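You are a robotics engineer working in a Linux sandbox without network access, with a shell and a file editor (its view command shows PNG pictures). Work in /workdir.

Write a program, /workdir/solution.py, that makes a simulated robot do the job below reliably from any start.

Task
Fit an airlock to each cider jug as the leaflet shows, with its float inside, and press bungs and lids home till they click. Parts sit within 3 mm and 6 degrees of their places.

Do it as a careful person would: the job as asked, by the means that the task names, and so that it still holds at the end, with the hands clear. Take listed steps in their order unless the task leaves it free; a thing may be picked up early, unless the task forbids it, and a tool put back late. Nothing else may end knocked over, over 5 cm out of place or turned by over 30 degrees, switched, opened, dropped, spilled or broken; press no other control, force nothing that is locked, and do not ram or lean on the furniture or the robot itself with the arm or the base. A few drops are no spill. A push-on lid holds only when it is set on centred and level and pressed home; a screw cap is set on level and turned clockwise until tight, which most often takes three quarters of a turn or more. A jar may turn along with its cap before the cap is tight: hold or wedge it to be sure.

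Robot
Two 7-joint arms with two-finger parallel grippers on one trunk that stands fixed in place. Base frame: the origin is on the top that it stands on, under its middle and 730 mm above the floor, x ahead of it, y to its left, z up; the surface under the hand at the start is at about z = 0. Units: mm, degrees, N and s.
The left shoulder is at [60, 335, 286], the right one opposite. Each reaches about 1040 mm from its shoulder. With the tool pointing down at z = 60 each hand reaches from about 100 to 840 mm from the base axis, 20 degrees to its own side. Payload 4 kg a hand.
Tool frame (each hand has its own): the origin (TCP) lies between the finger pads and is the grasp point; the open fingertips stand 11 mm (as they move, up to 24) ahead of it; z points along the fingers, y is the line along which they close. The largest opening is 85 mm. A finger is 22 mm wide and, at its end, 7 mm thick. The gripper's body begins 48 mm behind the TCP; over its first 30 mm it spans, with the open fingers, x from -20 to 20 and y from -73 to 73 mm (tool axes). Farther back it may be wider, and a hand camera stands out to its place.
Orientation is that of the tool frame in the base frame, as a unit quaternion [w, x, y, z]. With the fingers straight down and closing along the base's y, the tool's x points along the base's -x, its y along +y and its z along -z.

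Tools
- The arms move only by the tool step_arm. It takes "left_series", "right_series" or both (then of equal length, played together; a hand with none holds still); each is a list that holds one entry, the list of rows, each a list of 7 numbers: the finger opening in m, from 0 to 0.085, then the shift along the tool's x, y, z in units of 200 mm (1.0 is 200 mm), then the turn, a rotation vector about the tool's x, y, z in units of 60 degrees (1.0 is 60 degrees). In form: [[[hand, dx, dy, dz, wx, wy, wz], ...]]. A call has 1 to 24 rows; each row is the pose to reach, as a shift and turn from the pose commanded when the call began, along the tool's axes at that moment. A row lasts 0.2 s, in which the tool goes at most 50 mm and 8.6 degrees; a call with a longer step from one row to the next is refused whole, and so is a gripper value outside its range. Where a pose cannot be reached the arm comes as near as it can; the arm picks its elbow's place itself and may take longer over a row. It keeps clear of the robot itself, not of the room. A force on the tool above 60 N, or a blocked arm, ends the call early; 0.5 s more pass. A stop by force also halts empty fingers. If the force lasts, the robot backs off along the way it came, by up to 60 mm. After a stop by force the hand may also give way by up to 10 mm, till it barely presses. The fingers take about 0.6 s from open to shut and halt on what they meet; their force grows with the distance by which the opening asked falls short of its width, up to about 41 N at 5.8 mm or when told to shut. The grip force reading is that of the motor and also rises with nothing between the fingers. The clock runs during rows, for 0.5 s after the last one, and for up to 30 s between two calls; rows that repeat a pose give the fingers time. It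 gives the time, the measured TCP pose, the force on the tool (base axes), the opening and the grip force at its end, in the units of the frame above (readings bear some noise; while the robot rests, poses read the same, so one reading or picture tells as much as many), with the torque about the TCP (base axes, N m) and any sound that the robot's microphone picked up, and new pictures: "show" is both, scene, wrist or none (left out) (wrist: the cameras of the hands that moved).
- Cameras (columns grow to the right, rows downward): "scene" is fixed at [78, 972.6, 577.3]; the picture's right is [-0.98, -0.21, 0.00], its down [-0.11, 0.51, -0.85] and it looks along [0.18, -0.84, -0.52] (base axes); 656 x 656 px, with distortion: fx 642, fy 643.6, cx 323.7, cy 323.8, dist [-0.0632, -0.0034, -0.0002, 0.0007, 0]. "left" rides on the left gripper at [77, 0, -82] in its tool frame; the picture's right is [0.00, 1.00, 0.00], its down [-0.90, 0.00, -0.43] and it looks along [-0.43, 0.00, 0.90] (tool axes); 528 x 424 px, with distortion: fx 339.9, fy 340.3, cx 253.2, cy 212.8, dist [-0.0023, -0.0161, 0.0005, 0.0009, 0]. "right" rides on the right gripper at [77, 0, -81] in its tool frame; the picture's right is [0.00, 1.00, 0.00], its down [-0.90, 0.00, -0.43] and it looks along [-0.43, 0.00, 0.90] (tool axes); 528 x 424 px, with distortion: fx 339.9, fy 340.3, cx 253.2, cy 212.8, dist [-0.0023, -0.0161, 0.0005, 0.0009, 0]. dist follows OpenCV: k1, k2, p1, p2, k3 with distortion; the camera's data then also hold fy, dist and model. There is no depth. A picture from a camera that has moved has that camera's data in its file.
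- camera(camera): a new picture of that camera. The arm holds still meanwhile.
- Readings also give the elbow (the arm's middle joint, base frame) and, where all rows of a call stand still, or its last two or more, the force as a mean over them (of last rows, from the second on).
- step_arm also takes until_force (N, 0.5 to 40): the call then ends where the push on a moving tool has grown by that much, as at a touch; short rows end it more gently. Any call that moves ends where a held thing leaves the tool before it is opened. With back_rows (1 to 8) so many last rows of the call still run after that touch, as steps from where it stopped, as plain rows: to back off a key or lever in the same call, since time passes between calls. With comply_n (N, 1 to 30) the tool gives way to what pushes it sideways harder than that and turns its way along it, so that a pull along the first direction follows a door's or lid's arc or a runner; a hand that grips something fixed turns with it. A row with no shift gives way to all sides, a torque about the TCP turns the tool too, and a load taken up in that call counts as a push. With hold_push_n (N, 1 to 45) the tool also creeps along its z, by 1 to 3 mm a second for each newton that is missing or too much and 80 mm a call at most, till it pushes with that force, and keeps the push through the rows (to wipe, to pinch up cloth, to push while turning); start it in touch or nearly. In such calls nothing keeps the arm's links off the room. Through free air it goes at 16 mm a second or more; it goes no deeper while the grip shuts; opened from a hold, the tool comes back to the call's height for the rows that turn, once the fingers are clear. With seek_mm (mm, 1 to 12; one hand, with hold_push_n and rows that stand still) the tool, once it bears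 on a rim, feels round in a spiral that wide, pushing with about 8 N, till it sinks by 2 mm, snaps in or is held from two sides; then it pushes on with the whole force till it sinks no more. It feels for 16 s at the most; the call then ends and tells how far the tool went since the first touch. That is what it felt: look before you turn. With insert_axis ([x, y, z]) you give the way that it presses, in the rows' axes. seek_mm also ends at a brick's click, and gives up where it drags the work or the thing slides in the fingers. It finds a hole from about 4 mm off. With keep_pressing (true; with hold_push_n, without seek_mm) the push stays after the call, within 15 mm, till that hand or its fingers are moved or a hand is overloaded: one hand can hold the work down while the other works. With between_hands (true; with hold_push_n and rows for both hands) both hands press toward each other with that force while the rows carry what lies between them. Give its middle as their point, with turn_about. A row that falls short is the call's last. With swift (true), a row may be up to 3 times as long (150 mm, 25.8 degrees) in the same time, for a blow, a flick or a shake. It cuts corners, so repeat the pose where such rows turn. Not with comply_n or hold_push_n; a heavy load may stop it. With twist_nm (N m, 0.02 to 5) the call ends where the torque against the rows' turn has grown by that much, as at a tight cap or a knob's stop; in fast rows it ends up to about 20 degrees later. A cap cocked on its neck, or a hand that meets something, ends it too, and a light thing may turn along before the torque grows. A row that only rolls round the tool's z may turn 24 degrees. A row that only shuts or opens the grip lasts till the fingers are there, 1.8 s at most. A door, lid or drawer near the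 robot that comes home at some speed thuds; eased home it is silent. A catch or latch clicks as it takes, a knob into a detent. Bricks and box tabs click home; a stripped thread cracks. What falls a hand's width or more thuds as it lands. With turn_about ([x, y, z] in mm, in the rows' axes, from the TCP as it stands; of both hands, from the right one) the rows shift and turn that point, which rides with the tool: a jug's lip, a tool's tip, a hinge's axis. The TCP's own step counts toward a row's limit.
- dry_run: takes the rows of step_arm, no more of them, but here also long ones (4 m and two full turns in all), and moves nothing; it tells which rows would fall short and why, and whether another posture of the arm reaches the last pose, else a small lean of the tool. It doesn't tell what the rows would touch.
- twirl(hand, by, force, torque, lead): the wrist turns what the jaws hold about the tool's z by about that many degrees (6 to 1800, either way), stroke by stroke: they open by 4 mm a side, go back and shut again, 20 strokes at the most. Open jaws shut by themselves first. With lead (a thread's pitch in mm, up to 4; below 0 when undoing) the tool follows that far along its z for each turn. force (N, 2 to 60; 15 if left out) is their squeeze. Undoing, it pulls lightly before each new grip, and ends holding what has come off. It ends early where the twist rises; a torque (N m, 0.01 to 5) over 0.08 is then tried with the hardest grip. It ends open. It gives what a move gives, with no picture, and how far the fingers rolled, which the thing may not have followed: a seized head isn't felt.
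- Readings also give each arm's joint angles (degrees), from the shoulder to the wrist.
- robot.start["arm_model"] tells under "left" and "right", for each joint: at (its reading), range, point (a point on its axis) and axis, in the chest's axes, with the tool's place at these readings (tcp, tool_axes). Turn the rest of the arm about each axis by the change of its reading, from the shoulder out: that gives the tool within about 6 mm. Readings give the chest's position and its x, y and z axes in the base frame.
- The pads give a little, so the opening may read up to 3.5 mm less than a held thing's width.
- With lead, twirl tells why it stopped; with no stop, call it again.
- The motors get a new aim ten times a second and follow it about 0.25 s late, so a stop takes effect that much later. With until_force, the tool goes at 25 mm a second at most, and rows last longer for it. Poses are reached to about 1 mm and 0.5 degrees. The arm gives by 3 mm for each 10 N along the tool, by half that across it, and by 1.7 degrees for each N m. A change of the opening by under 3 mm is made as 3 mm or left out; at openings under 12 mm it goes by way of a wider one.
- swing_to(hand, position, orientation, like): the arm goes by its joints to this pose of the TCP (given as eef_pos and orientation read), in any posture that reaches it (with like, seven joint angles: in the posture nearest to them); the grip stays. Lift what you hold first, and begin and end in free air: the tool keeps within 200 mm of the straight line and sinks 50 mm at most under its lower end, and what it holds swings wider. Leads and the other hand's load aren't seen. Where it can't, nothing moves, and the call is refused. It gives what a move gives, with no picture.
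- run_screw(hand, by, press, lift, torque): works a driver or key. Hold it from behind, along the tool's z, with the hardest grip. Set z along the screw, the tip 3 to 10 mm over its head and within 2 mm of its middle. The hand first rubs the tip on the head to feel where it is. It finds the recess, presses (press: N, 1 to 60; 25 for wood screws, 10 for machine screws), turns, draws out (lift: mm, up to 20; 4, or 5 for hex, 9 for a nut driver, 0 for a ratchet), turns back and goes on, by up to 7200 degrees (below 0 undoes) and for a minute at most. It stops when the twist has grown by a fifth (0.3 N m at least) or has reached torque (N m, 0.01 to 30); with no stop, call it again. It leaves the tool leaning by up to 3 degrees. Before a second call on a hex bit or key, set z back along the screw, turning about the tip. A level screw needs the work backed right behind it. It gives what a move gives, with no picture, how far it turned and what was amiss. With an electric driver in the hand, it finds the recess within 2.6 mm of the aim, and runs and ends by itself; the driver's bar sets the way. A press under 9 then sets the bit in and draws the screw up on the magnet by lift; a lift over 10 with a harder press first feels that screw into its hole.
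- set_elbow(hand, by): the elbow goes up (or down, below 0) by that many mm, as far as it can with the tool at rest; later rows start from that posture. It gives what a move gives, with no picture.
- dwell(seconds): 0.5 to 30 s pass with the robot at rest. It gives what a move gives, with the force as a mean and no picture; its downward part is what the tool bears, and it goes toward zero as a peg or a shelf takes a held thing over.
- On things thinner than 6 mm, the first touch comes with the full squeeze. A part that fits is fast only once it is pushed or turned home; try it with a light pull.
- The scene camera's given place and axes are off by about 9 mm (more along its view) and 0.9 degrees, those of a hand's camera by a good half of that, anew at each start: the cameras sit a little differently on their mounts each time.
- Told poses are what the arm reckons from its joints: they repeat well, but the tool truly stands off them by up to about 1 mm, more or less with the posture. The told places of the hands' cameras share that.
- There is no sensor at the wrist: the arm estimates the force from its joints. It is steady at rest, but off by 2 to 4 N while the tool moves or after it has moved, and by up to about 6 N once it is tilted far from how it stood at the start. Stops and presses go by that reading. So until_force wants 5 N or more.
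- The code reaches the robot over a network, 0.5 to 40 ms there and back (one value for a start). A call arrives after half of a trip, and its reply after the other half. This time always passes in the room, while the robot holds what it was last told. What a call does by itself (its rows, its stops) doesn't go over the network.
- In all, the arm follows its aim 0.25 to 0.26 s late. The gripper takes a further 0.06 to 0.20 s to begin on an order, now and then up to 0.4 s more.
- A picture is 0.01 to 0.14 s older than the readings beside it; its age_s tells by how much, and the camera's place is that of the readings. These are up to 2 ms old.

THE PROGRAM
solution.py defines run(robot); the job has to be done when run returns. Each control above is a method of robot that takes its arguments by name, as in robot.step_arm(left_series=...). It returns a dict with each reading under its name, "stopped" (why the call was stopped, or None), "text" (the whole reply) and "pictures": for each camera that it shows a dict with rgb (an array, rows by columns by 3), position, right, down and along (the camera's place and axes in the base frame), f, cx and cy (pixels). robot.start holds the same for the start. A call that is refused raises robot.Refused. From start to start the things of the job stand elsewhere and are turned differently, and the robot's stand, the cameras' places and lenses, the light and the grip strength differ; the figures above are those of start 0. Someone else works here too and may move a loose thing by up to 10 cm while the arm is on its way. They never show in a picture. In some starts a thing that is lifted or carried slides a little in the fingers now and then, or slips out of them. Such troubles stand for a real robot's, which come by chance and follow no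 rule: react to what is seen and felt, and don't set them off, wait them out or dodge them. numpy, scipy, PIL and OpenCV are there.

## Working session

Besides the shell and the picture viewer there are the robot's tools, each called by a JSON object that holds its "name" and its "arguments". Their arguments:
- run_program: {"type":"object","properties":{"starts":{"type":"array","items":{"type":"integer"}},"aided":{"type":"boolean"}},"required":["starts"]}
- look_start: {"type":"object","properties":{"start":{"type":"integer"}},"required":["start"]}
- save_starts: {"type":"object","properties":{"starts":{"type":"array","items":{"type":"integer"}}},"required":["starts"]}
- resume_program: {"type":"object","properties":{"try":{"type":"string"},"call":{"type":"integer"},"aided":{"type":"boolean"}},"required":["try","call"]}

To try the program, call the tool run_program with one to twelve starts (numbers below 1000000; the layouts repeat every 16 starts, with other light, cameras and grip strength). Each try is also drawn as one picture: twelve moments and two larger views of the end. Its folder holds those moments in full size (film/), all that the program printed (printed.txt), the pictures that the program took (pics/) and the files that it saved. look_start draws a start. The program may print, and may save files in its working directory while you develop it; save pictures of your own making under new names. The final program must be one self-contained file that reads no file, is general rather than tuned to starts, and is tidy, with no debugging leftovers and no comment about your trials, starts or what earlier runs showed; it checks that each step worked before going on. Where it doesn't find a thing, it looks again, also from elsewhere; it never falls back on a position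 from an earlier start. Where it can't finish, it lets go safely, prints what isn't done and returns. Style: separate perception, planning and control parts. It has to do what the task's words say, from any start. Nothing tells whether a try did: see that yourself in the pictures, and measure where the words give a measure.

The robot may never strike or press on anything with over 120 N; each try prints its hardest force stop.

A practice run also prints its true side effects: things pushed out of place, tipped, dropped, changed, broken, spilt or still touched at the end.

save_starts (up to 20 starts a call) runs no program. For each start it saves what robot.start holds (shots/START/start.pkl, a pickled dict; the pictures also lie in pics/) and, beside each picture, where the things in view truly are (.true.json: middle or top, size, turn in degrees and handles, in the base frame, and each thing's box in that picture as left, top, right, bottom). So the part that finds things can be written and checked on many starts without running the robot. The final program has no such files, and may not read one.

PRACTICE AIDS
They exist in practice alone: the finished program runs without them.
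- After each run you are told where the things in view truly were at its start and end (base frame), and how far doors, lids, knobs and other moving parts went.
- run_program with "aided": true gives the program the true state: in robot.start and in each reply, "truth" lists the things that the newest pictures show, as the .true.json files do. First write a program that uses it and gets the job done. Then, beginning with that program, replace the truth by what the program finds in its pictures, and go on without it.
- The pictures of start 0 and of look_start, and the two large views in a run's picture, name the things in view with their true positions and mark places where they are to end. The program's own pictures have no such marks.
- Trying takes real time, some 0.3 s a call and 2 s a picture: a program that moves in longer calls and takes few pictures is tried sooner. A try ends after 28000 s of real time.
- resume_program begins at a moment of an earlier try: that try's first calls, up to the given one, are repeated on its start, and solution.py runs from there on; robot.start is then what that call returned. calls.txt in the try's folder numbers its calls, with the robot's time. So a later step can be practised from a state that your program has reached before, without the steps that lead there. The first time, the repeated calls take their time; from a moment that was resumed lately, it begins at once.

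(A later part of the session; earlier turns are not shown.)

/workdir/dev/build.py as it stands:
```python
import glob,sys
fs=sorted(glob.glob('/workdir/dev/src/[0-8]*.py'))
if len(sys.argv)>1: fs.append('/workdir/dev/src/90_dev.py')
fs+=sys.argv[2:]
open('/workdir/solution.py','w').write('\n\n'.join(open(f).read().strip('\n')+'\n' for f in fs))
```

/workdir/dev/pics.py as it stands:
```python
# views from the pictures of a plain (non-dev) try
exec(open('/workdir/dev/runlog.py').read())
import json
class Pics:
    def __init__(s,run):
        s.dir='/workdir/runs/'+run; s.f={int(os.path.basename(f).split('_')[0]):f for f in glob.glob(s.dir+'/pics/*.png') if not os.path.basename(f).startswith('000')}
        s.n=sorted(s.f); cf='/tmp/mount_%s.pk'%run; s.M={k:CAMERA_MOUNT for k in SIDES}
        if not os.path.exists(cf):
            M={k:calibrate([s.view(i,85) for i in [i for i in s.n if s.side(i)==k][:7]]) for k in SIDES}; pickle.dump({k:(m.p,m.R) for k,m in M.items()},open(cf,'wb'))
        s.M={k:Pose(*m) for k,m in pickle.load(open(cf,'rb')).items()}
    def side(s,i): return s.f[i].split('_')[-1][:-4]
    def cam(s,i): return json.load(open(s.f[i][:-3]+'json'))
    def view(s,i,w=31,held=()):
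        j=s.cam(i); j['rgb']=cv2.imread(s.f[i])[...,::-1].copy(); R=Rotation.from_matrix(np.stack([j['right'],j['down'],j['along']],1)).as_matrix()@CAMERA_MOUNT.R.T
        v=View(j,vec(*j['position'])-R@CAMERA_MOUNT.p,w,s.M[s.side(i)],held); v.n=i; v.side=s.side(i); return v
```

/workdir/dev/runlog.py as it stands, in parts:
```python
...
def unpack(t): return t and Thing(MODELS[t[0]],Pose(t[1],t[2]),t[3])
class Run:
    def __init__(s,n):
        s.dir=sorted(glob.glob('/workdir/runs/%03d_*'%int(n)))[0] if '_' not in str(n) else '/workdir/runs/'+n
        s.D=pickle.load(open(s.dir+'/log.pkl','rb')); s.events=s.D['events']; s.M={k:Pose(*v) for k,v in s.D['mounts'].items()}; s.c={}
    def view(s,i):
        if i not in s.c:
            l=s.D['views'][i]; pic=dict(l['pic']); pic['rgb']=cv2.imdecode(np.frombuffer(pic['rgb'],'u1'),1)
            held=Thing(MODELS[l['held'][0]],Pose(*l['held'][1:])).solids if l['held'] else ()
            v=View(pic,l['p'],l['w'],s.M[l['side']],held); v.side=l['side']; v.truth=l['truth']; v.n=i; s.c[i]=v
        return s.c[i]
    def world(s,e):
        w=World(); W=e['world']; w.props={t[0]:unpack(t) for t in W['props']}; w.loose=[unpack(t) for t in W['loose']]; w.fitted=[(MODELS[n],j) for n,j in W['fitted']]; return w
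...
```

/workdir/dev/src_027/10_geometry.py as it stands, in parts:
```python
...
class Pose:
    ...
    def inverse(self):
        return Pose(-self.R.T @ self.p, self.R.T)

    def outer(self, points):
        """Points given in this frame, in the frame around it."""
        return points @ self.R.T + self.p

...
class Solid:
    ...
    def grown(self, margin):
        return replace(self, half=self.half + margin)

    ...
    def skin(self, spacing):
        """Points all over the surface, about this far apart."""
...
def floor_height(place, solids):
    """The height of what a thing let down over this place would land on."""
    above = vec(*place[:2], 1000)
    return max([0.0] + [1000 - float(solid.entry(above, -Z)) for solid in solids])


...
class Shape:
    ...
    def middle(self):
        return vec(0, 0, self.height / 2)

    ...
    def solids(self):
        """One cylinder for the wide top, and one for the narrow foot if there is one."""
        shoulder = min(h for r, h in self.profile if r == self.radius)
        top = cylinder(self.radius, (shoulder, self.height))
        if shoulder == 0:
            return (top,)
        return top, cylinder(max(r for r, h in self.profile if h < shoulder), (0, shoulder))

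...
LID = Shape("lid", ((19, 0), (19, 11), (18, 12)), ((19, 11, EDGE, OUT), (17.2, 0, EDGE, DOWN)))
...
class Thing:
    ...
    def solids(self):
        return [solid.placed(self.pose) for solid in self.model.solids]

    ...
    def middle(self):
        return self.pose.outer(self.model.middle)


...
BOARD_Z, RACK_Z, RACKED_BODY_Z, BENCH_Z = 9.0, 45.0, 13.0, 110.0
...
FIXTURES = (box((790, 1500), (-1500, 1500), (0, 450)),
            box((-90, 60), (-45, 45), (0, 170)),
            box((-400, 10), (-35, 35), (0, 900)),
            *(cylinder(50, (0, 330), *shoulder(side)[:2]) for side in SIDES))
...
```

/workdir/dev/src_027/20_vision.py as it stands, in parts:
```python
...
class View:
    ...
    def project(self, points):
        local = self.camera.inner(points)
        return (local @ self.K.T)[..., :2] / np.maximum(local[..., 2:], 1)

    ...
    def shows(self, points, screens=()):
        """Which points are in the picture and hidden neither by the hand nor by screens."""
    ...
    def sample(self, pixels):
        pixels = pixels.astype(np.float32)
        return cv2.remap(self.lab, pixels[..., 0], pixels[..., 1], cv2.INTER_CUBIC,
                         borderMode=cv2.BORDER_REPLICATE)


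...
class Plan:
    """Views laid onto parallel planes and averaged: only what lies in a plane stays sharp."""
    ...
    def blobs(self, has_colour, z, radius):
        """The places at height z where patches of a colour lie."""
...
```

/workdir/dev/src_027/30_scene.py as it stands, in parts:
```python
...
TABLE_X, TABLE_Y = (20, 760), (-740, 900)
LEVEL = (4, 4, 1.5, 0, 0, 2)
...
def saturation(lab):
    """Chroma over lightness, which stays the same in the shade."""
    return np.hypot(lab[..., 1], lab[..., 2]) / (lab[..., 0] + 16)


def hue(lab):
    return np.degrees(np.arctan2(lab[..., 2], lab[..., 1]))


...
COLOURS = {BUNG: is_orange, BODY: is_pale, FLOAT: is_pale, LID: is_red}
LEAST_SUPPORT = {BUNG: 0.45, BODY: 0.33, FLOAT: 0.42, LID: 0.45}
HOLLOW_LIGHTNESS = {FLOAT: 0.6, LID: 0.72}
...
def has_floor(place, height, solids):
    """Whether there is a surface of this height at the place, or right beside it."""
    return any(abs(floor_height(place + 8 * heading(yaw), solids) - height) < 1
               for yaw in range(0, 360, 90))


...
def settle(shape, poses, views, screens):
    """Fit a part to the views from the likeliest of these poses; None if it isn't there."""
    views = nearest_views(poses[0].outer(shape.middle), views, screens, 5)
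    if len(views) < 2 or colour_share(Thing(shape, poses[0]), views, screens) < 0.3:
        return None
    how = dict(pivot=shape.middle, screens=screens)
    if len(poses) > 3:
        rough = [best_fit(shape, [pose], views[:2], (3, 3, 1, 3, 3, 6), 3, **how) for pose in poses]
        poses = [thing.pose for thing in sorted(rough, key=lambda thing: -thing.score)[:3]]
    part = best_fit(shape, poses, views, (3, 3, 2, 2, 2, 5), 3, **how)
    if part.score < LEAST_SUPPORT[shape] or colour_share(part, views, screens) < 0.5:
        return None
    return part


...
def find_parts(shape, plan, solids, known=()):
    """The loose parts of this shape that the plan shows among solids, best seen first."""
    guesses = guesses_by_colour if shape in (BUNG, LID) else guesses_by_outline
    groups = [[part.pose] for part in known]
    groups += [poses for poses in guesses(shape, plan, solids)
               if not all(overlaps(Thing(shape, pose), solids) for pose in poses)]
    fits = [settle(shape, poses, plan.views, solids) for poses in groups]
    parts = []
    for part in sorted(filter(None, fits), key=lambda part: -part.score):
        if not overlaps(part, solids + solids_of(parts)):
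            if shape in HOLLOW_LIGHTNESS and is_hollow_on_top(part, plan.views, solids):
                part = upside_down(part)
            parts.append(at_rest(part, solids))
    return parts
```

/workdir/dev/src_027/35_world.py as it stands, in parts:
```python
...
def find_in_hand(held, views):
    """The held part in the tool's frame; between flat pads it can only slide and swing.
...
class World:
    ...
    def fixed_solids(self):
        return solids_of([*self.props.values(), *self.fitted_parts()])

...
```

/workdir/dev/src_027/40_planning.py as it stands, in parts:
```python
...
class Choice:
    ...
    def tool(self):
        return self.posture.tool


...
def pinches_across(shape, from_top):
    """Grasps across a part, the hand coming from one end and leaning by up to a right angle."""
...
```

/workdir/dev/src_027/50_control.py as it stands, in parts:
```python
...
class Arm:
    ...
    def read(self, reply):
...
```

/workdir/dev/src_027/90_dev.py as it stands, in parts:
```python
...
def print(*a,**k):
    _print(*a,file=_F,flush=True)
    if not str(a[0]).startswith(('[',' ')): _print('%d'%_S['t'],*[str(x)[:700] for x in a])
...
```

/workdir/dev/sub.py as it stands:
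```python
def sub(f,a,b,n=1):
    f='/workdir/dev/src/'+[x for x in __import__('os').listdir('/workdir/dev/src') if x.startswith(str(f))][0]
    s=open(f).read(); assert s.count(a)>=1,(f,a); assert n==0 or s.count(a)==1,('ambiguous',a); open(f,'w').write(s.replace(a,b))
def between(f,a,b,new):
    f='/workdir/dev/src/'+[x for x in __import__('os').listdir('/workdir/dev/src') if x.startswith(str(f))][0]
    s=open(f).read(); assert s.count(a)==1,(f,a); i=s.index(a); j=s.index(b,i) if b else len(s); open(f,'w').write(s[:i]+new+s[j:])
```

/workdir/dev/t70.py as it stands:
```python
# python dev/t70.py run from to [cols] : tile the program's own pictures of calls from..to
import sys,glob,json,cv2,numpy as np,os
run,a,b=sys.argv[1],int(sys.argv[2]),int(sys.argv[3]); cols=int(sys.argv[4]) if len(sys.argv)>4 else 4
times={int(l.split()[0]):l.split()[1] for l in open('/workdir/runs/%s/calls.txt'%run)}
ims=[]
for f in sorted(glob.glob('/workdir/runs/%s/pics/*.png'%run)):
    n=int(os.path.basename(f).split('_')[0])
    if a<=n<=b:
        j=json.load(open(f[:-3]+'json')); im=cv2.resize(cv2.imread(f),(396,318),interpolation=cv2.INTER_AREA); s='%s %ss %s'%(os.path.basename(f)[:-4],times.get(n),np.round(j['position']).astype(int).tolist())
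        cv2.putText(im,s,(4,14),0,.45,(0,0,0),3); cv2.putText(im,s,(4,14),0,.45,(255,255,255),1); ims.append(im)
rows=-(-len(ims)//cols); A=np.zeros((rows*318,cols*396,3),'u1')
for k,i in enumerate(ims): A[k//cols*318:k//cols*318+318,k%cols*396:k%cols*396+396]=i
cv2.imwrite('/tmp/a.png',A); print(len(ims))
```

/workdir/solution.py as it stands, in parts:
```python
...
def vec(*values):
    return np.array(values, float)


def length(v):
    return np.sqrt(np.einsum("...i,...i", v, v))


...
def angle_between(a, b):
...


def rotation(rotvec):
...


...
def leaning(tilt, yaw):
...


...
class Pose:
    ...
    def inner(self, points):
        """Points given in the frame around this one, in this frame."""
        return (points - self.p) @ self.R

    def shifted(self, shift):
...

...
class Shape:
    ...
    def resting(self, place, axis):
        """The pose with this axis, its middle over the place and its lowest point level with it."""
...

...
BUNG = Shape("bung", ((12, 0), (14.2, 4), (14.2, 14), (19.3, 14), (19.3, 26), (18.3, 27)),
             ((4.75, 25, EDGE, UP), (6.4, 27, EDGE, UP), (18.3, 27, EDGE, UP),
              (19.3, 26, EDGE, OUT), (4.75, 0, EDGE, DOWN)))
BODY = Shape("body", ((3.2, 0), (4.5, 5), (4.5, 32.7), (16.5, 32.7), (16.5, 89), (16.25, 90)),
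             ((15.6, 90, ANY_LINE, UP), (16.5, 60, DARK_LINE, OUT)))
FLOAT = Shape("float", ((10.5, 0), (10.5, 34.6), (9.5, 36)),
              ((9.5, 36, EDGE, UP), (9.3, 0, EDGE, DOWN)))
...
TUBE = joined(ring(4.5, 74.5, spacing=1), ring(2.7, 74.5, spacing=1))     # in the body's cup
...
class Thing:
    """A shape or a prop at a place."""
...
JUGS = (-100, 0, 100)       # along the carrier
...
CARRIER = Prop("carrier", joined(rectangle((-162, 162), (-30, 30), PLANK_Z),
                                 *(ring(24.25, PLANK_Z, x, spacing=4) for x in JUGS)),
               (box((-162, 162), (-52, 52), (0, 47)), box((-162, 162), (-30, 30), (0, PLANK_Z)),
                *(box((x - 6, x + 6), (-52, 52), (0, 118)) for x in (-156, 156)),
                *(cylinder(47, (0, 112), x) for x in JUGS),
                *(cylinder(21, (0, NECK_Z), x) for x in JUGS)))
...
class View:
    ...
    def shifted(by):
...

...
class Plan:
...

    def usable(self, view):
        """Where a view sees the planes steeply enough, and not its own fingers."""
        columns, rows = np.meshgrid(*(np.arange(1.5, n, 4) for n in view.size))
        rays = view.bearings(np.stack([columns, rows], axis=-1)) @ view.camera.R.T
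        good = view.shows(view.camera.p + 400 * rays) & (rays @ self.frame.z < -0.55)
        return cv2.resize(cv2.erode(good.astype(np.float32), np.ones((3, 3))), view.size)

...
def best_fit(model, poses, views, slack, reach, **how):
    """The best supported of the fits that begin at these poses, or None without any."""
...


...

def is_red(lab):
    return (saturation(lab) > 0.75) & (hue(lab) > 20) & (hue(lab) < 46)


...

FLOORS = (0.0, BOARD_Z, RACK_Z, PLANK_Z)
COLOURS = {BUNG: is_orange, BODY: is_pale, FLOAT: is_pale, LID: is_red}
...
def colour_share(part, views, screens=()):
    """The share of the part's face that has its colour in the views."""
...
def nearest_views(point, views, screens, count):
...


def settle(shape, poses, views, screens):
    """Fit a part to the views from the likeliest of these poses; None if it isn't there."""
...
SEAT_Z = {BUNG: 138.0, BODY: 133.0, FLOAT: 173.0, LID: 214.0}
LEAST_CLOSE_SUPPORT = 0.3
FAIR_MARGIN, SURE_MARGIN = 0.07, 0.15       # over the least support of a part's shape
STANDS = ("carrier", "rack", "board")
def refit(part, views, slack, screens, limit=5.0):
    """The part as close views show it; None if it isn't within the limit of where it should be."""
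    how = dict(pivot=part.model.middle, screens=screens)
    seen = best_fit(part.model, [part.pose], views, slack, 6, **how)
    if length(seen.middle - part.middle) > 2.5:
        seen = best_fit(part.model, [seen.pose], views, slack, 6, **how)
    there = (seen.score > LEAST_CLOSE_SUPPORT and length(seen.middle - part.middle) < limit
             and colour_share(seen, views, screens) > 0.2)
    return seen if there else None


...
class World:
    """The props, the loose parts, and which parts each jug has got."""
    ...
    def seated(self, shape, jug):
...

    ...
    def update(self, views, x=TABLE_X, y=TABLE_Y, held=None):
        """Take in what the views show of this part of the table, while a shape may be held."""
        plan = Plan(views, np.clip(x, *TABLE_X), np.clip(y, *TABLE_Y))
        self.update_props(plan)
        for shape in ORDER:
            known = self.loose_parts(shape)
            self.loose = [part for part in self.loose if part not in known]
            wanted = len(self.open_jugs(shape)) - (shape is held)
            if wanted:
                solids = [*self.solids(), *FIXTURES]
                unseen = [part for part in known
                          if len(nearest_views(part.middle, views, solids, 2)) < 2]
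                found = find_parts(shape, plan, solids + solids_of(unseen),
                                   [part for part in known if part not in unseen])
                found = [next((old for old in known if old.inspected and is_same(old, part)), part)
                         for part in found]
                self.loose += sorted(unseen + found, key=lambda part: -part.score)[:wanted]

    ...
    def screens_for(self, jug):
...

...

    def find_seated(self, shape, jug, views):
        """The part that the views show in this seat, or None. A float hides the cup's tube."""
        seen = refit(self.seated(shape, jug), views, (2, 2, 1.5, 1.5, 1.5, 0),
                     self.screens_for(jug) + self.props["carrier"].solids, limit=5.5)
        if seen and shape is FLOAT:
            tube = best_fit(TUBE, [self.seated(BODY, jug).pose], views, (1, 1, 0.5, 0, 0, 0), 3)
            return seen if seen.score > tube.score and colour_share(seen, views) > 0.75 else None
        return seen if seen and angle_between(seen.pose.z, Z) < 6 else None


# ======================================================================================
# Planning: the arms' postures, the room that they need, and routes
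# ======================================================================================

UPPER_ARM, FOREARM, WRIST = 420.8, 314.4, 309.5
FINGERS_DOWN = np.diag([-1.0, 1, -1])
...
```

```bash
cd /workdir && export OMP_NUM_THREADS=1 OPENBLAS_NUM_THREADS=1 && cat > dev/t72.py <<'E'
# colours of the parts and of the wood against lightness
exec(open('/workdir/dev/runlog.py').read())
import collections
S=collections.defaultdict(list)
for pat in sys.argv[1:]:
  for d in sorted(glob.glob('/workdir/runs/'+pat)):
    R=Run(d.split('/')[-1])
    for e in R.events:
        if e['kind']!='refit' or not e['ok']: continue
        W=R.world(e); p=unpack(e['seen']); core=p.solids[0]; pts=replace(core,half=0.6*core.half).skin(6)
        for i in e['views']:
            v=R.view(i); ok=v.shows(pts,W.props['carrier'].solids)
            if ok.any(): S[p.model.name].append(v.sample(v.project(pts[None,ok]))[0])
            for n,z in (('board',BOARD_Z),('rack',BOARD_Z),('rack',RACK_Z)):
                if n not in W.props: continue
                g=W.props[n].pose.outer(np.array([(x,y,z) for x in range(-70,71,10) for y in range(-70,71,10)],float)); sol=W.solids()
                g=g[np.array([abs(floor_height(q,W.props[n].solids)-z)<1 for q in g])] if i%3==0 else g[:0]
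                if len(g):
                    ok=v.shows(g+2*Z,[s.grown(4) for t in W.loose for s in t.solids]+W.fixed_solids())
                    if ok.any(): S['wood'].append(v.sample(v.project(g[None,ok]))[0])
        R.c.clear()
S={k:np.vstack(v) for k,v in S.items()}; pickle.dump(S,open('/tmp/cols.pk','wb'))
for k,A in S.items():
    print(k)
    for a,b in ((0,8),(8,14),(14,20),(20,30),(30,40),(40,55),(55,70),(70,101)):
        B=A[(A[:,0]>=a)&(A[:,0]<b)]
        if len(B)>30: print('  L%d-%d %5.1f%%'%(a,b,100*len(B)/len(A)),'sat',np.percentile(saturation(B),(2,10,50,90,98)),'hue',np.percentile(hue(B),(2,10,50,90,98)).round())
E
timeout 570 python dev/t72.py '027_*' '022_*'
```

```text
bung
  L0-8   4.6% sat [0.01 0.04 0.26 0.76 0.91] hue [ 4. 17. 25. 41. 53.]
  L8-14   1.1% sat [0.6  0.69 0.93 1.03 1.08] hue [34. 36. 41. 58. 61.]
  L14-20   1.3% sat [0.82 0.98 1.05 1.11 1.15] hue [41. 44. 47. 50. 60.]
  L20-30   4.6% sat [0.98 1.04 1.11 1.15 1.18] hue [47. 49. 51. 53. 54.]
  L30-40  13.6% sat [0.99 1.05 1.11 1.14 1.16] hue [51. 52. 54. 56. 57.]
  L40-55  64.1% sat [0.81 0.92 1.06 1.11 1.13] hue [52. 54. 56. 58. 59.]
  L55-70  10.6% sat [0.58 0.7  0.92 1.05 1.09] hue [49. 52. 55. 58. 59.]
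wood
  L0-8   0.3% sat [0.01 0.03 0.17 0.39 0.48] hue [15. 28. 50. 65. 84.]
  L8-14   0.1% sat [0.1  0.34 0.46 0.65 0.73] hue [52. 56. 64. 73. 98.]
  L14-20   0.1% sat [0.39 0.42 0.52 0.67 0.74] hue [58. 62. 70. 74. 76.]
  L20-30   0.4% sat [0.36 0.39 0.51 0.65 0.69] hue [65. 68. 73. 78. 82.]
  L30-40   1.4% sat [0.33 0.4  0.51 0.6  0.66] hue [60. 70. 74. 81. 84.]
  L40-55  12.2% sat [0.28 0.33 0.43 0.53 0.58] hue [69. 72. 76. 81. 85.]
  L55-70  62.6% sat [0.18 0.22 0.29 0.39 0.46] hue [70. 73. 78. 83. 88.]
  L70-101  23.0% sat [0.14 0.17 0.24 0.3  0.34] hue [70. 72. 76. 84. 88.]
body
  L30-40   1.3% sat [0.04 0.07 0.12 0.29 0.47] hue [-155.   53.   78.  118.  164.]
  L40-55  28.2% sat [0.02 0.05 0.11 0.27 0.47] hue [-166.   49.   83.  131.  169.]
  L55-70  55.8% sat [0.01 0.02 0.06 0.14 0.24] hue [-171. -141.   79.  138.  171.]
  L70-101  14.7% sat [0.01 0.02 0.05 0.09 0.12] hue [-173. -150.   24.  127.  172.]
float
  L30-40   0.4% sat [0.15 0.16 0.2  0.31 0.37] hue [73. 73. 84. 90. 92.]
  L40-55  11.6% sat [0.05 0.07 0.12 0.19 0.27] hue [ 70.  77.  85. 100. 110.]
  L55-70  47.2% sat [0.02 0.04 0.08 0.14 0.19] hue [ 69.  74.  89. 112. 138.]
  L70-101  40.6% sat [0.   0.01 0.05 0.1  0.13] hue [-167.  -91.   87.  137.  172.]
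lid
  L8-14   0.6% sat [1.19 1.24 1.29 1.33 1.35] hue [26. 27. 30. 32. 33.]
  L14-20   2.1% sat [1.2  1.27 1.37 1.41 1.42] hue [33. 34. 36. 37. 39.]
  L20-30  18.8% sat [1.04 1.34 1.43 1.46 1.47] hue [35. 37. 39. 40. 41.]
  L30-40  51.2% sat [0.89 1.2  1.44 1.47 1.48] hue [32. 38. 41. 41. 42.]
  L40-55  23.8% sat [0.52 0.67 1.15 1.45 1.47] hue [26. 30. 38. 42. 42.]
  L55-70   3.1% sat [0.24 0.35 0.55 0.85 1.2 ] hue [16. 22. 31. 34. 39.]
  L70-101   0.3% sat [0.11 0.17 0.32 0.49 0.51] hue [-3.  6. 23. 28. 29.]
```

```bash
cd /workdir && export OMP_NUM_THREADS=1 OPENBLAS_NUM_THREADS=1 && python - <<'E'
exec(open('dev/sub.py').read())
between(30,'def is_red(lab):','FLOORS = ','''def reddest_orange(lab):
    """The hue that parts the lids from the bungs; both look redder in the shade."""
    return np.interp(lab[..., 0], (8, 17, 30), (32, 40, 46))


def is_red(lab):
    return (saturation(lab) > 0.75) & (hue(lab) > 20) & (hue(lab) < reddest_orange(lab))


def is_orange(lab):
    return (saturation(lab) > 0.63) & (hue(lab) > reddest_orange(lab)) & (hue(lab) < 68)


def is_pale(lab):
    """White or grey; in the shade, the light off the wood may turn that brownish."""
    return (saturation(lab) < np.interp(lab[..., 0], (35, 60), (0.35, 0.26))) & (lab[..., 0] > 20)


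''')
sub(35,'LEAST_CLOSE_SUPPORT = 0.3\n','LEAST_CLOSE_SUPPORT, SURE_CLOSE_SUPPORT = 0.3, 0.5\n')
sub(35,'''    there = (seen.score > LEAST_CLOSE_SUPPORT and length(seen.middle - part.middle) < limit
             and colour_share(seen, views, screens) > 0.2)
    return seen if there else None
''','''    least = LEAST_CLOSE_SUPPORT if colour_share(seen, views, screens) > 0.2 else SURE_CLOSE_SUPPORT
    return seen if seen.score > least and length(seen.middle - part.middle) < limit else None
''')
between(35,'    def find_seated(',None,'''    def find_seated(self, shape, jug, views):
        """The part that the views show in this seat, or None.

        A float has to fit them better than the bare tube does, or a float that stands on it.
        """
        part, slack = self.seated(shape, jug), (2, 2, 1.5, 1.5, 1.5, 0)
        screens = self.screens_for(jug) + self.props["carrier"].solids
        seen = refit(part, views, slack, screens, limit=5.5)
        if seen and shape is FLOAT:
            tube = best_fit(TUBE, [self.seated(BODY, jug).pose], views, (1, 1, 0.5, 0, 0, 0), 3)
            perched = best_fit(FLOAT, [part.pose.shifted((FLOAT.height - 1) * Z)], views, slack, 6,
                               pivot=FLOAT.middle, screens=screens)
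            return seen if seen.score > max(tube.score, perched.score) else None
        return seen if seen and angle_between(seen.pose.z, Z) < 6 else None
''')
sub(35,'''                unseen = [part for part in known
                          if len(nearest_views(part.middle, views, solids, 2)) < 2]
''','''                unseen = [part for part in known if not plan.covers(part.middle)
                          or len(nearest_views(part.middle, views, solids, 2)) < 2]
''')
sub(20,'''    def usable(self, view):''','''    def covers(self, point):
        cell = self.frame.inner(point)[:2] / self.STEP
        return bool(np.all((cell >= 0) & (cell <= self.size)))

    def usable(self, view):''')
E
python dev/build.py && awk 'length>100{print FILENAME": "FNR}' solution.py
cat > /tmp/q.py <<'E'
exec(open('/workdir/dev/pics.py').read())
P=Pics('028_start2020'); W=World(); W.props['carrier']=Thing(CARRIER,Pose(vec(221,204,0),rotation(-99*Z))); W.fitted=[(s,j) for s in (BUNG,BODY) for j in JUGS]
for jug,ids in ((0,(304,306)),(-100,(332,334)),(-100,(338,341)),(-100,(355,357)),(-100,(321,323)),(-100,(393,396)),(100,(276,278))):
    V=[P.view(i) for i in ids]; f=W.find_seated(FLOAT,jug,V); print(ids,f and (f.middle,round(f.score,2),round(colour_share(f,V),2)))
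R=Run('023_start128'); e=[e for e in R.events if e['views']==[103,104]][0]; print('upside down',[R.world(e).find_seated(FLOAT,-100,[R.view(103),R.view(104)])])
P=Pics('028_start2014'); C=Thing(CARRIER,Pose(vec(281,250,0),rotation(-97*Z)))
V=[P.view(i,57) for i in (183,186,188,190)]
p=settle(BUNG,[BUNG.resting(vec(253,57,0),leaning(63,y)) for y in range(0,360,20)],V,C.solids); print(p.middle,p.score,colour_share(p,V,C.solids))
for i in (177,195): v=P.view(i,57); f=refit(p,[v],(2.5,2.5,.3,1.5,1.5,3),C.solids); print(i,f.score,colour_share(f,[v],C.solids))
E
python /tmp/q.py
(python dev/t50.py '027_*,022_*' 0 > /tmp/r0.txt 2>&1 &) ; timeout 540 python dev/t50.py '027_*,022_*' 1 > /tmp/r1.txt 2>&1; sleep 10; wc -l /tmp/r0.txt /tmp/r1.txt
```

```text
(304, 306) (array([220.36, 205.33, 191.39]), 0.72, 0.93)
(332, 334) (array([236.3 , 303.31, 191.6 ]), 0.7, 0.93)
(338, 341) (array([236.26, 303.02, 191.2 ]), 0.71, 0.93)
(355, 357) (array([236.28, 303.31, 191.73]), 0.72, 0.93)
(321, 323) None
(393, 396) None
(276, 278) None
upside down [None]
[253.17  57.54  16.6 ] 0.7645847892413125 0.9098712446351931
177 0.6917342374082116 0.7236842105263158
195 0.6930373885456922 0.6973684210526315
  50 /tmp/r0.txt
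  50 /tmp/r1.txt
 100 total
```

```bash
cd /workdir; pgrep -fa t50; cat /tmp/r0.txt /tmp/r1.txt | cut -c1-170 | awk '/^0|^\//{h=$0; next} {n=gsub(/OK/,"OK"); if (n!=3 || $0 ~ /xx/) print h " :: " $0}' | cut -c1-14,60-260; cat /tmp/r0.txt /tmp/r1.txt | grep -c bung; cat /tmp/r0.txt | head -10 | cut -c1-170
```

```text
 :: 22_start1079
 :: 22_start1181
 :: 22_start1168
 :: 22_start12.78
 ::   bung  23
 :: 22_start12.76
 :: 22_start1375
 ::   body  11 OK1 | 0.37 xx [ 255 -103  171] t0 | 0.35 xx [424 151  17] t90
 ::   float 6s[ 181 -457   19] t90
 :: 27_start1674
 :: 27_start1678
 :: 27_start1674
 :: 27_start1672
 :: 27_start17.72
 :: 27_start17.78
 :: 22_start1176
 :: 22_start1179
 :: 22_start1281
 :: 22_start12.72
 :: 22_start12.81
 :: 22_start1579
 ::   body  12 OK1 | 0.36 xx [ 255 -104  170] t0
 :: 27_start1684
 :: 27_start1683
 :: 27_start1669
 :: 27_start1674
22
22_start103 L7 8s ca 0.86 ra 0.79 bo 0.84 be 0.83 le 0.79
  bung  14s  | 0.75 OK1 | 0.72 OK1 | 0.71 OK0 t63/62
  body  12s  | 0.85 OK1 t89/90 | 0.83 OK1 t90/90 | 0.79 OK0
  float 6s  | 0.83 OK1 | 0.77 OK0 | 0.76 OK0
  lid   13s  | 0.90 OK0 | 0.90 OK0 t26/27 | 0.85 OK0
22_start113 L1 8s ca 0.82 ra 0.79 bo 0.90 be 0.66 le 0.81
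  bung  14s  | 0.71 OK1 | 0.71 OK1 | 0.71 OK1
  body  11s  | 0.79 OK0 | 0.77 OK1 t89/90 | 0.64 OK1 t90/90
  float 6s  | 0.81 OK1 | 0.79 OK0 | 0.78 OK0
  lid   12s  | 0.87 OK0 | 0.87 OK0 | 0.82 OK1
```

```bash
cd /workdir && cat /tmp/r0.txt /tmp/r1.txt | awk '/^[^ ]/{h=$1" "$2; next} {s=$0; n=gsub(/OK/,"OK",s); if (n!=3 || $0 ~ /xx/) print h " :: " $0}' | cut -c1-200; tail -4 /tmp/r0.txt /tmp/r1.txt | cut -c1-150
```

```text
22_start122 L10 ::   bung  23s  | 0.75 OK1 | 0.74 OK1
22_start135 L7 ::   body  11s  | 0.82 OK1 t90/90 | 0.80 OK1 t90/90 | 0.75 OK1 | 0.37 xx [ 255 -103  171] t0 | 0.35 xx [424 151  17] t90
22_start135 L7 ::   float 6s  | 0.78 OK1 | 0.77 OK1 | 0.75 OK1 | 0.43 xx [ 181 -457   19] t90
22_start151 L7 ::   body  12s  | 0.87 OK1 t90/90 | 0.82 OK1 t89/90 | 0.76 OK1 | 0.36 xx [ 255 -104  170] t0tail: option used in invalid context -- 4
```

```bash
cd /workdir && export OMP_NUM_THREADS=1 OPENBLAS_NUM_THREADS=1 && sed -n 2p runs/022_start122/log.txt | cut -c1-160; cat > /tmp/q.py <<'E'
exec(open('/workdir/dev/runlog.py').read())
R=Run('022_start122'); e=R.events[0]; V=[R.view(i) for i in e['views']]; W=R.world(R.events[1])
T={tuple(t['centre']):t['tilt'] for v in V for t in v.truth if t['name']=='bored bung'}; print(T)
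P=Plan(V,TABLE_X,TABLE_Y); sol=W.fixed_solids()+list(FIXTURES)
old=lambda lab:(saturation(lab) > 0.63) & (hue(lab) > 46) & (hue(lab) < 68)
for name,f in (('old',old),('new',is_orange)):
    for floor in (0,BOARD_Z):
        lv=BUNG.resting(floor*Z,Z).outer(BUNG.solids[0].pose.p)[2]
        print(name,floor,[s[:2].round().astype(int).tolist() for s in P.blobs(f,lv,BUNG.radius) if has_floor(s,floor,sol)][:12])
    COLOURS[BUNG]=f; print([(p.middle.round(),round(p.score,2)) for p in find_parts(BUNG,P,sol)])
E
python /tmp/q.py
```

```text
      bung [ 229 -105   22] t0 0.75 | bung [296 -45  22] t0 0.74 | body [439 537  45] t0 0.82 | body [341 525  58] t0 0.75 | body [432 624  45] t0 0.57 | float 
{(260.0, 10.0, 23.0): 0, (295.0, -45.0, 23.0): 0, (228.0, -105.0, 23.0): 0}
old 0 [[758, 366]]
old 9.0 [[233, -106], [298, -46], [268, 8]]
[(array([ 229., -105.,   22.]), 0.75), (array([296., -45.,  22.]), 0.74)]
new 0 [[758, 366]]
new 9.0 [[232, -106], [268, 8], [296, -46]]
[(array([ 229., -105.,   22.]), 0.75), (array([296., -45.,  22.]), 0.74)]
```

```bash
cd /workdir && export OMP_NUM_THREADS=1 OPENBLAS_NUM_THREADS=1 && cat > /tmp/q.py <<'E'
exec(open('/workdir/dev/runlog.py').read())
R=Run('022_start122'); e=R.events[0]; V=[R.view(i) for i in e['views']]; W=R.world(R.events[1]); sol=W.fixed_solids()+list(FIXTURES)
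p=BUNG.resting(vec(268,8,9),Z); vs=nearest_views(p.outer(BUNG.middle),V,sol,5); print(len(vs),colour_share(Thing(BUNG,p),vs,sol))
for reach in (3,5,8):
    f=best_fit(BUNG,[p],vs,(3,3,2,2,2,5),reach,pivot=BUNG.middle,screens=sol); print(reach,f.middle,f.score,colour_share(f,vs,sol))
E
python /tmp/q.py
```

```text
5 0.911504424778761
3 [266.94   8.37  22.31] 0.2940325577317434 0.9262536873156342
5 [264.81   8.84  22.1 ] 0.2617760469711046 0.9230769230769231
8 [260.87   9.4   23.01] 0.7390755553445398 0.9317507418397626
```

```bash
cd /workdir && export OMP_NUM_THREADS=1 OPENBLAS_NUM_THREADS=1 && python - <<'E'
exec(open('dev/sub.py').read())
sub(30,'''    part = best_fit(shape, poses, views, (3, 3, 2, 2, 2, 5), 3, **how)
    if part.score < LEAST_SUPPORT[shape] or colour_share(part, views, screens) < 0.5:
        return None
    return part
''','''    for reach in (3, 8) if shape in FOUND_BY_COLOUR else (3,):
        part = best_fit(shape, poses, views, (3, 3, 2, 2, 2, 5), reach, **how)
        if part.score > LEAST_SUPPORT[shape] and colour_share(part, views, screens) > 0.5:
            return part
    return None
''')
sub(30,'guesses = guesses_by_colour if shape in (BUNG, LID) else guesses_by_outline','guesses = guesses_by_colour if shape in FOUND_BY_COLOUR else guesses_by_outline')
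sub(30,'LEAST_SUPPORT = {BUNG','FOUND_BY_COLOUR = (BUNG, LID)\nLEAST_SUPPORT = {BUNG')
E
(python dev/t50.py '027_*,022_*' 0 > /tmp/r0.txt 2>&1 &) ; python dev/t50.py '027_*,022_*' 1 > /tmp/r1.txt 2>&1; while pgrep -f t50.py >/dev/null; do sleep 3; done; cat /tmp/r0.txt /tmp/r1.txt | awk '/^[^ ]/{h=$1" "$2; next} {s=$0; n=gsub(/OK/,"OK",s); if (n!=3 || $0 ~ /xx/) print h " :: " $0}' | cut -c1-200; cat /tmp/r0.txt /tmp/r1.txt | grep -c bung;  cat /tmp/r0.txt /tmp/r1.txt | grep -oE 't[0-9]+/[0-9]+' | sort | uniq -c | tr '\n' ' '
```

```text
Still running in the background as job /tmp/bash_jobs.1000/e297bda9ee6a (pid 13582).
```

```bash
cat /tmp/bash_jobs.1000/e297bda9ee6a/stdout /tmp/bash_jobs.1000/e297bda9ee6a/stderr; echo; cd /workdir; python dev/t70.py 028_start2011 66 145 4; sed -n '70,130p' runs/028_start2011/calls.txt | awk '{printf "%s:%s ",$1,$2}'
```

```text
22_start135 L7 ::   body  13s  | 0.82 OK1 t90/90 | 0.80 OK1 t90/90 | 0.75 OK1 | 0.37 xx [ 255 -103  171] t0 | 0.35 xx [424 151  17] t90
22_start135 L7 ::   float 7s  | 0.78 OK1 | 0.77 OK1 | 0.75 OK1 | 0.43 xx [ 181 -457   19] t90
22_start151 L7 ::   body  13s  | 0.87 OK1 t90/90 | 0.82 OK1 t89/90 | 0.76 OK1 | 0.36 xx [ 255 -104  170] t0
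24
      1 t21/20       2 t23/24       1 t25/25       4 t26/27       1 t62/63       4 t63/62       3 t63/63       2 t64/62       5 t65/63      14 t89/90       9 t90/90       2 t90/91 
8
70:220.8 71:223.1 72:225.0 73:226.3 74:227.0 75:228.3 76:230.7 77:232.4 78:233.7 79:234.4 80:235.7 81:236.8 82:237.7 83:238.4 84:239.7 85:241.0 86:241.9 87:242.6 88:243.9 89:245.0 90:245.9 91:246.6 92:247.9 93:250.5 94:252.2 95:253.5 96:254.2 97:255.5 98:256.6 99:257.5 100:258.4 101:259.1 102:259.8 103:260.9 104:261.6 105:262.8 106:263.5 107:265.9 108:267.1 109:268.4 110:271.3 111:272.4 112:273.9 113:276.2 114:277.3 115:278.0 116:280.5 117:281.2 118:282.6 119:285.0 120:285.7 121:287.0 122:289.2 123:290.3 124:291.4 125:292.5 126:293.6 127:294.7 128:295.8 129:297.9 130:302.8 
```

View /tmp/a.png

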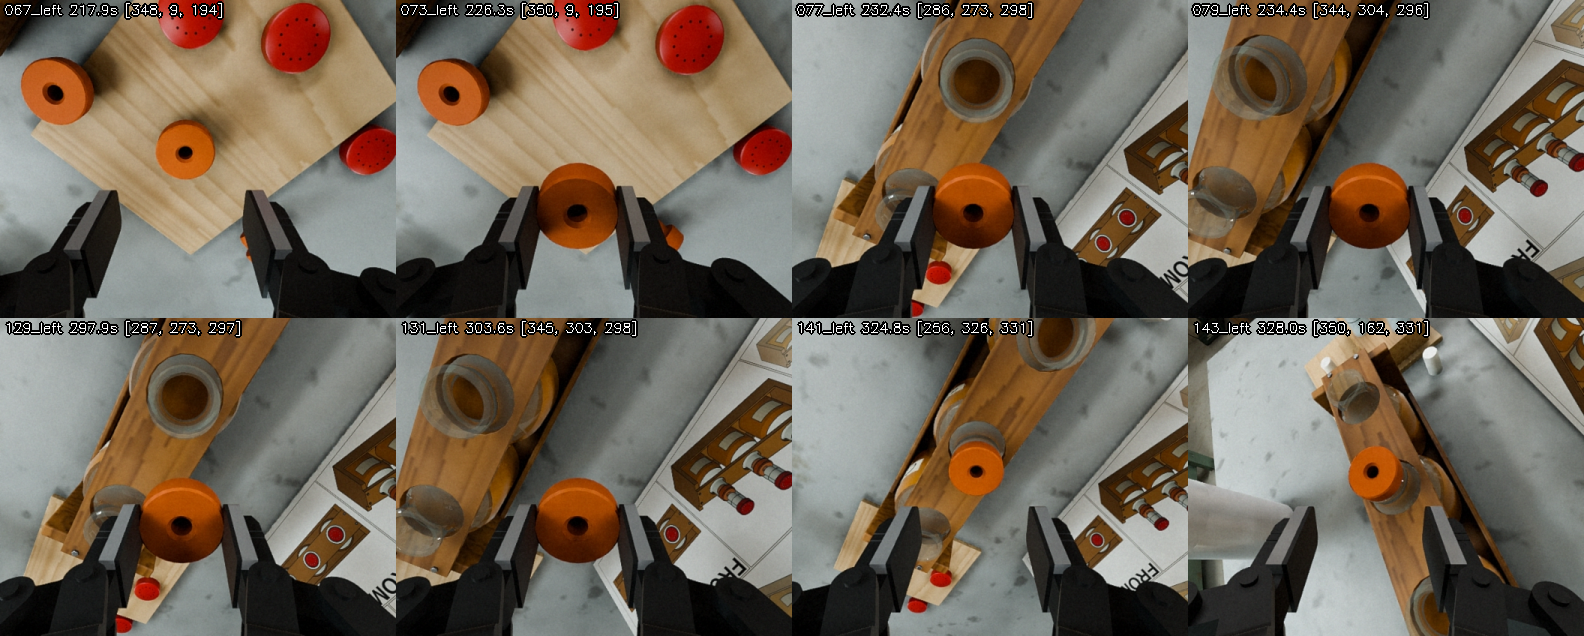

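```bash
cd /workdir && export OMP_NUM_THREADS=1 OPENBLAS_NUM_THREADS=1 && cat > /tmp/q.py <<'E'
exec(open('/workdir/dev/pics.py').read())
P=Pics('028_start2011'); C=Pose(vec(302.3,244,0),rotation(-91.2*Z))
for w in (35.3,):
  for g in pinches_across(BUNG,True)[:4]:
    held=Thing(BUNG,g.tool.inverse()); print('grasp lean',round(g.lean),held.middle)
    for ids in ((73,),(77,79),(129,131)):
        V=[P.view(i,w,held.solids) for i in ids]; s=find_in_hand(held,V); print('  ',ids,s and (s.middle-held.middle,round(angle_between(s.pose.z,held.pose.z),1),round(s.score,2),'tool tilt %.0f'%angle_between(V[0].tool.z,-Z)))
for ids in ((77,79),(129,131)):
    V=[P.view(i,35.3,held.solids) for i in ids]; f=best_fit(CARRIER,[C],V,LEVEL,6); print(ids,f.pose.p,round(f.score,2))
E
python /tmp/q.py
```

```text
grasp lean 0 [ 0.    0.   24.81]
   (73,) (array([0.65, 0.02, 0.09]), 0.3, 0.63, 'tool tilt 0')
   (77, 79) (array([ 0.64, -0.  ,  0.11]), 0.2, 0.69, 'tool tilt 0')
   (129, 131) (array([ 3.93,  0.17, -1.01]), 0.5, 0.57, 'tool tilt 0')
grasp lean 0 [ 0.    0.   18.31]
   (73,) (array([ 0.09, -0.01,  7.24]), 0.2, 0.65, 'tool tilt 0')
   (77, 79) (array([ 0.21, -0.04,  7.11]), 0.1, 0.7, 'tool tilt 0')
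   (129, 131) (array([3.81, 0.16, 5.61]), 0.3, 0.57, 'tool tilt 0')
grasp lean 10 [-1.88  0.   26.45]
   (73,) (array([ 1.96, -0.01, -0.88]), 9.8, 0.65, 'tool tilt 0')
   (77, 79) (array([ 2.08, -0.05, -1.02]), 9.9, 0.71, 'tool tilt 0')
   (129, 131) (array([ 5.65,  0.17, -2.48]), 10.3, 0.57, 'tool tilt 0')
grasp lean -10 [ 1.88  0.   26.45]
   (73,) (array([-1.79, -0.01, -0.88]), 10.2, 0.65, 'tool tilt 0')
   (77, 79) (array([-1.67, -0.05, -1.02]), 10.1, 0.7, 'tool tilt 0')
   (129, 131) (array([ 1.7 ,  0.17, -2.27]), 9.9, 0.57, 'tool tilt 0')
(77, 79) [302.75 244.49   0.16] 0.76
(129, 131) [302.98 244.57   0.46] 0.75
```

```bash
cd /workdir && python dev/build.py && awk 'length>100{print FILENAME": "FNR}' solution.py; python -c "import ast;ast.parse(open('solution.py').read())" && cp -r dev/src dev/src_029; tail -15 solution.py
```

```text
    missing += ["the centring of a float"] * len(worker.off_centre)
    print(f"Not done: {', '.join(missing)}." if missing else "All three airlocks are fitted.")


def run(robot):
    worker = Worker(robot)
    try:
        if find_the_work(worker):
            for shape in ORDER:
                if not Stage(worker, shape).carry_out():
                    break
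    except Setback as setback:
        print(f"Setback: {setback}.")
    stand_clear(worker)
    report(worker)
```

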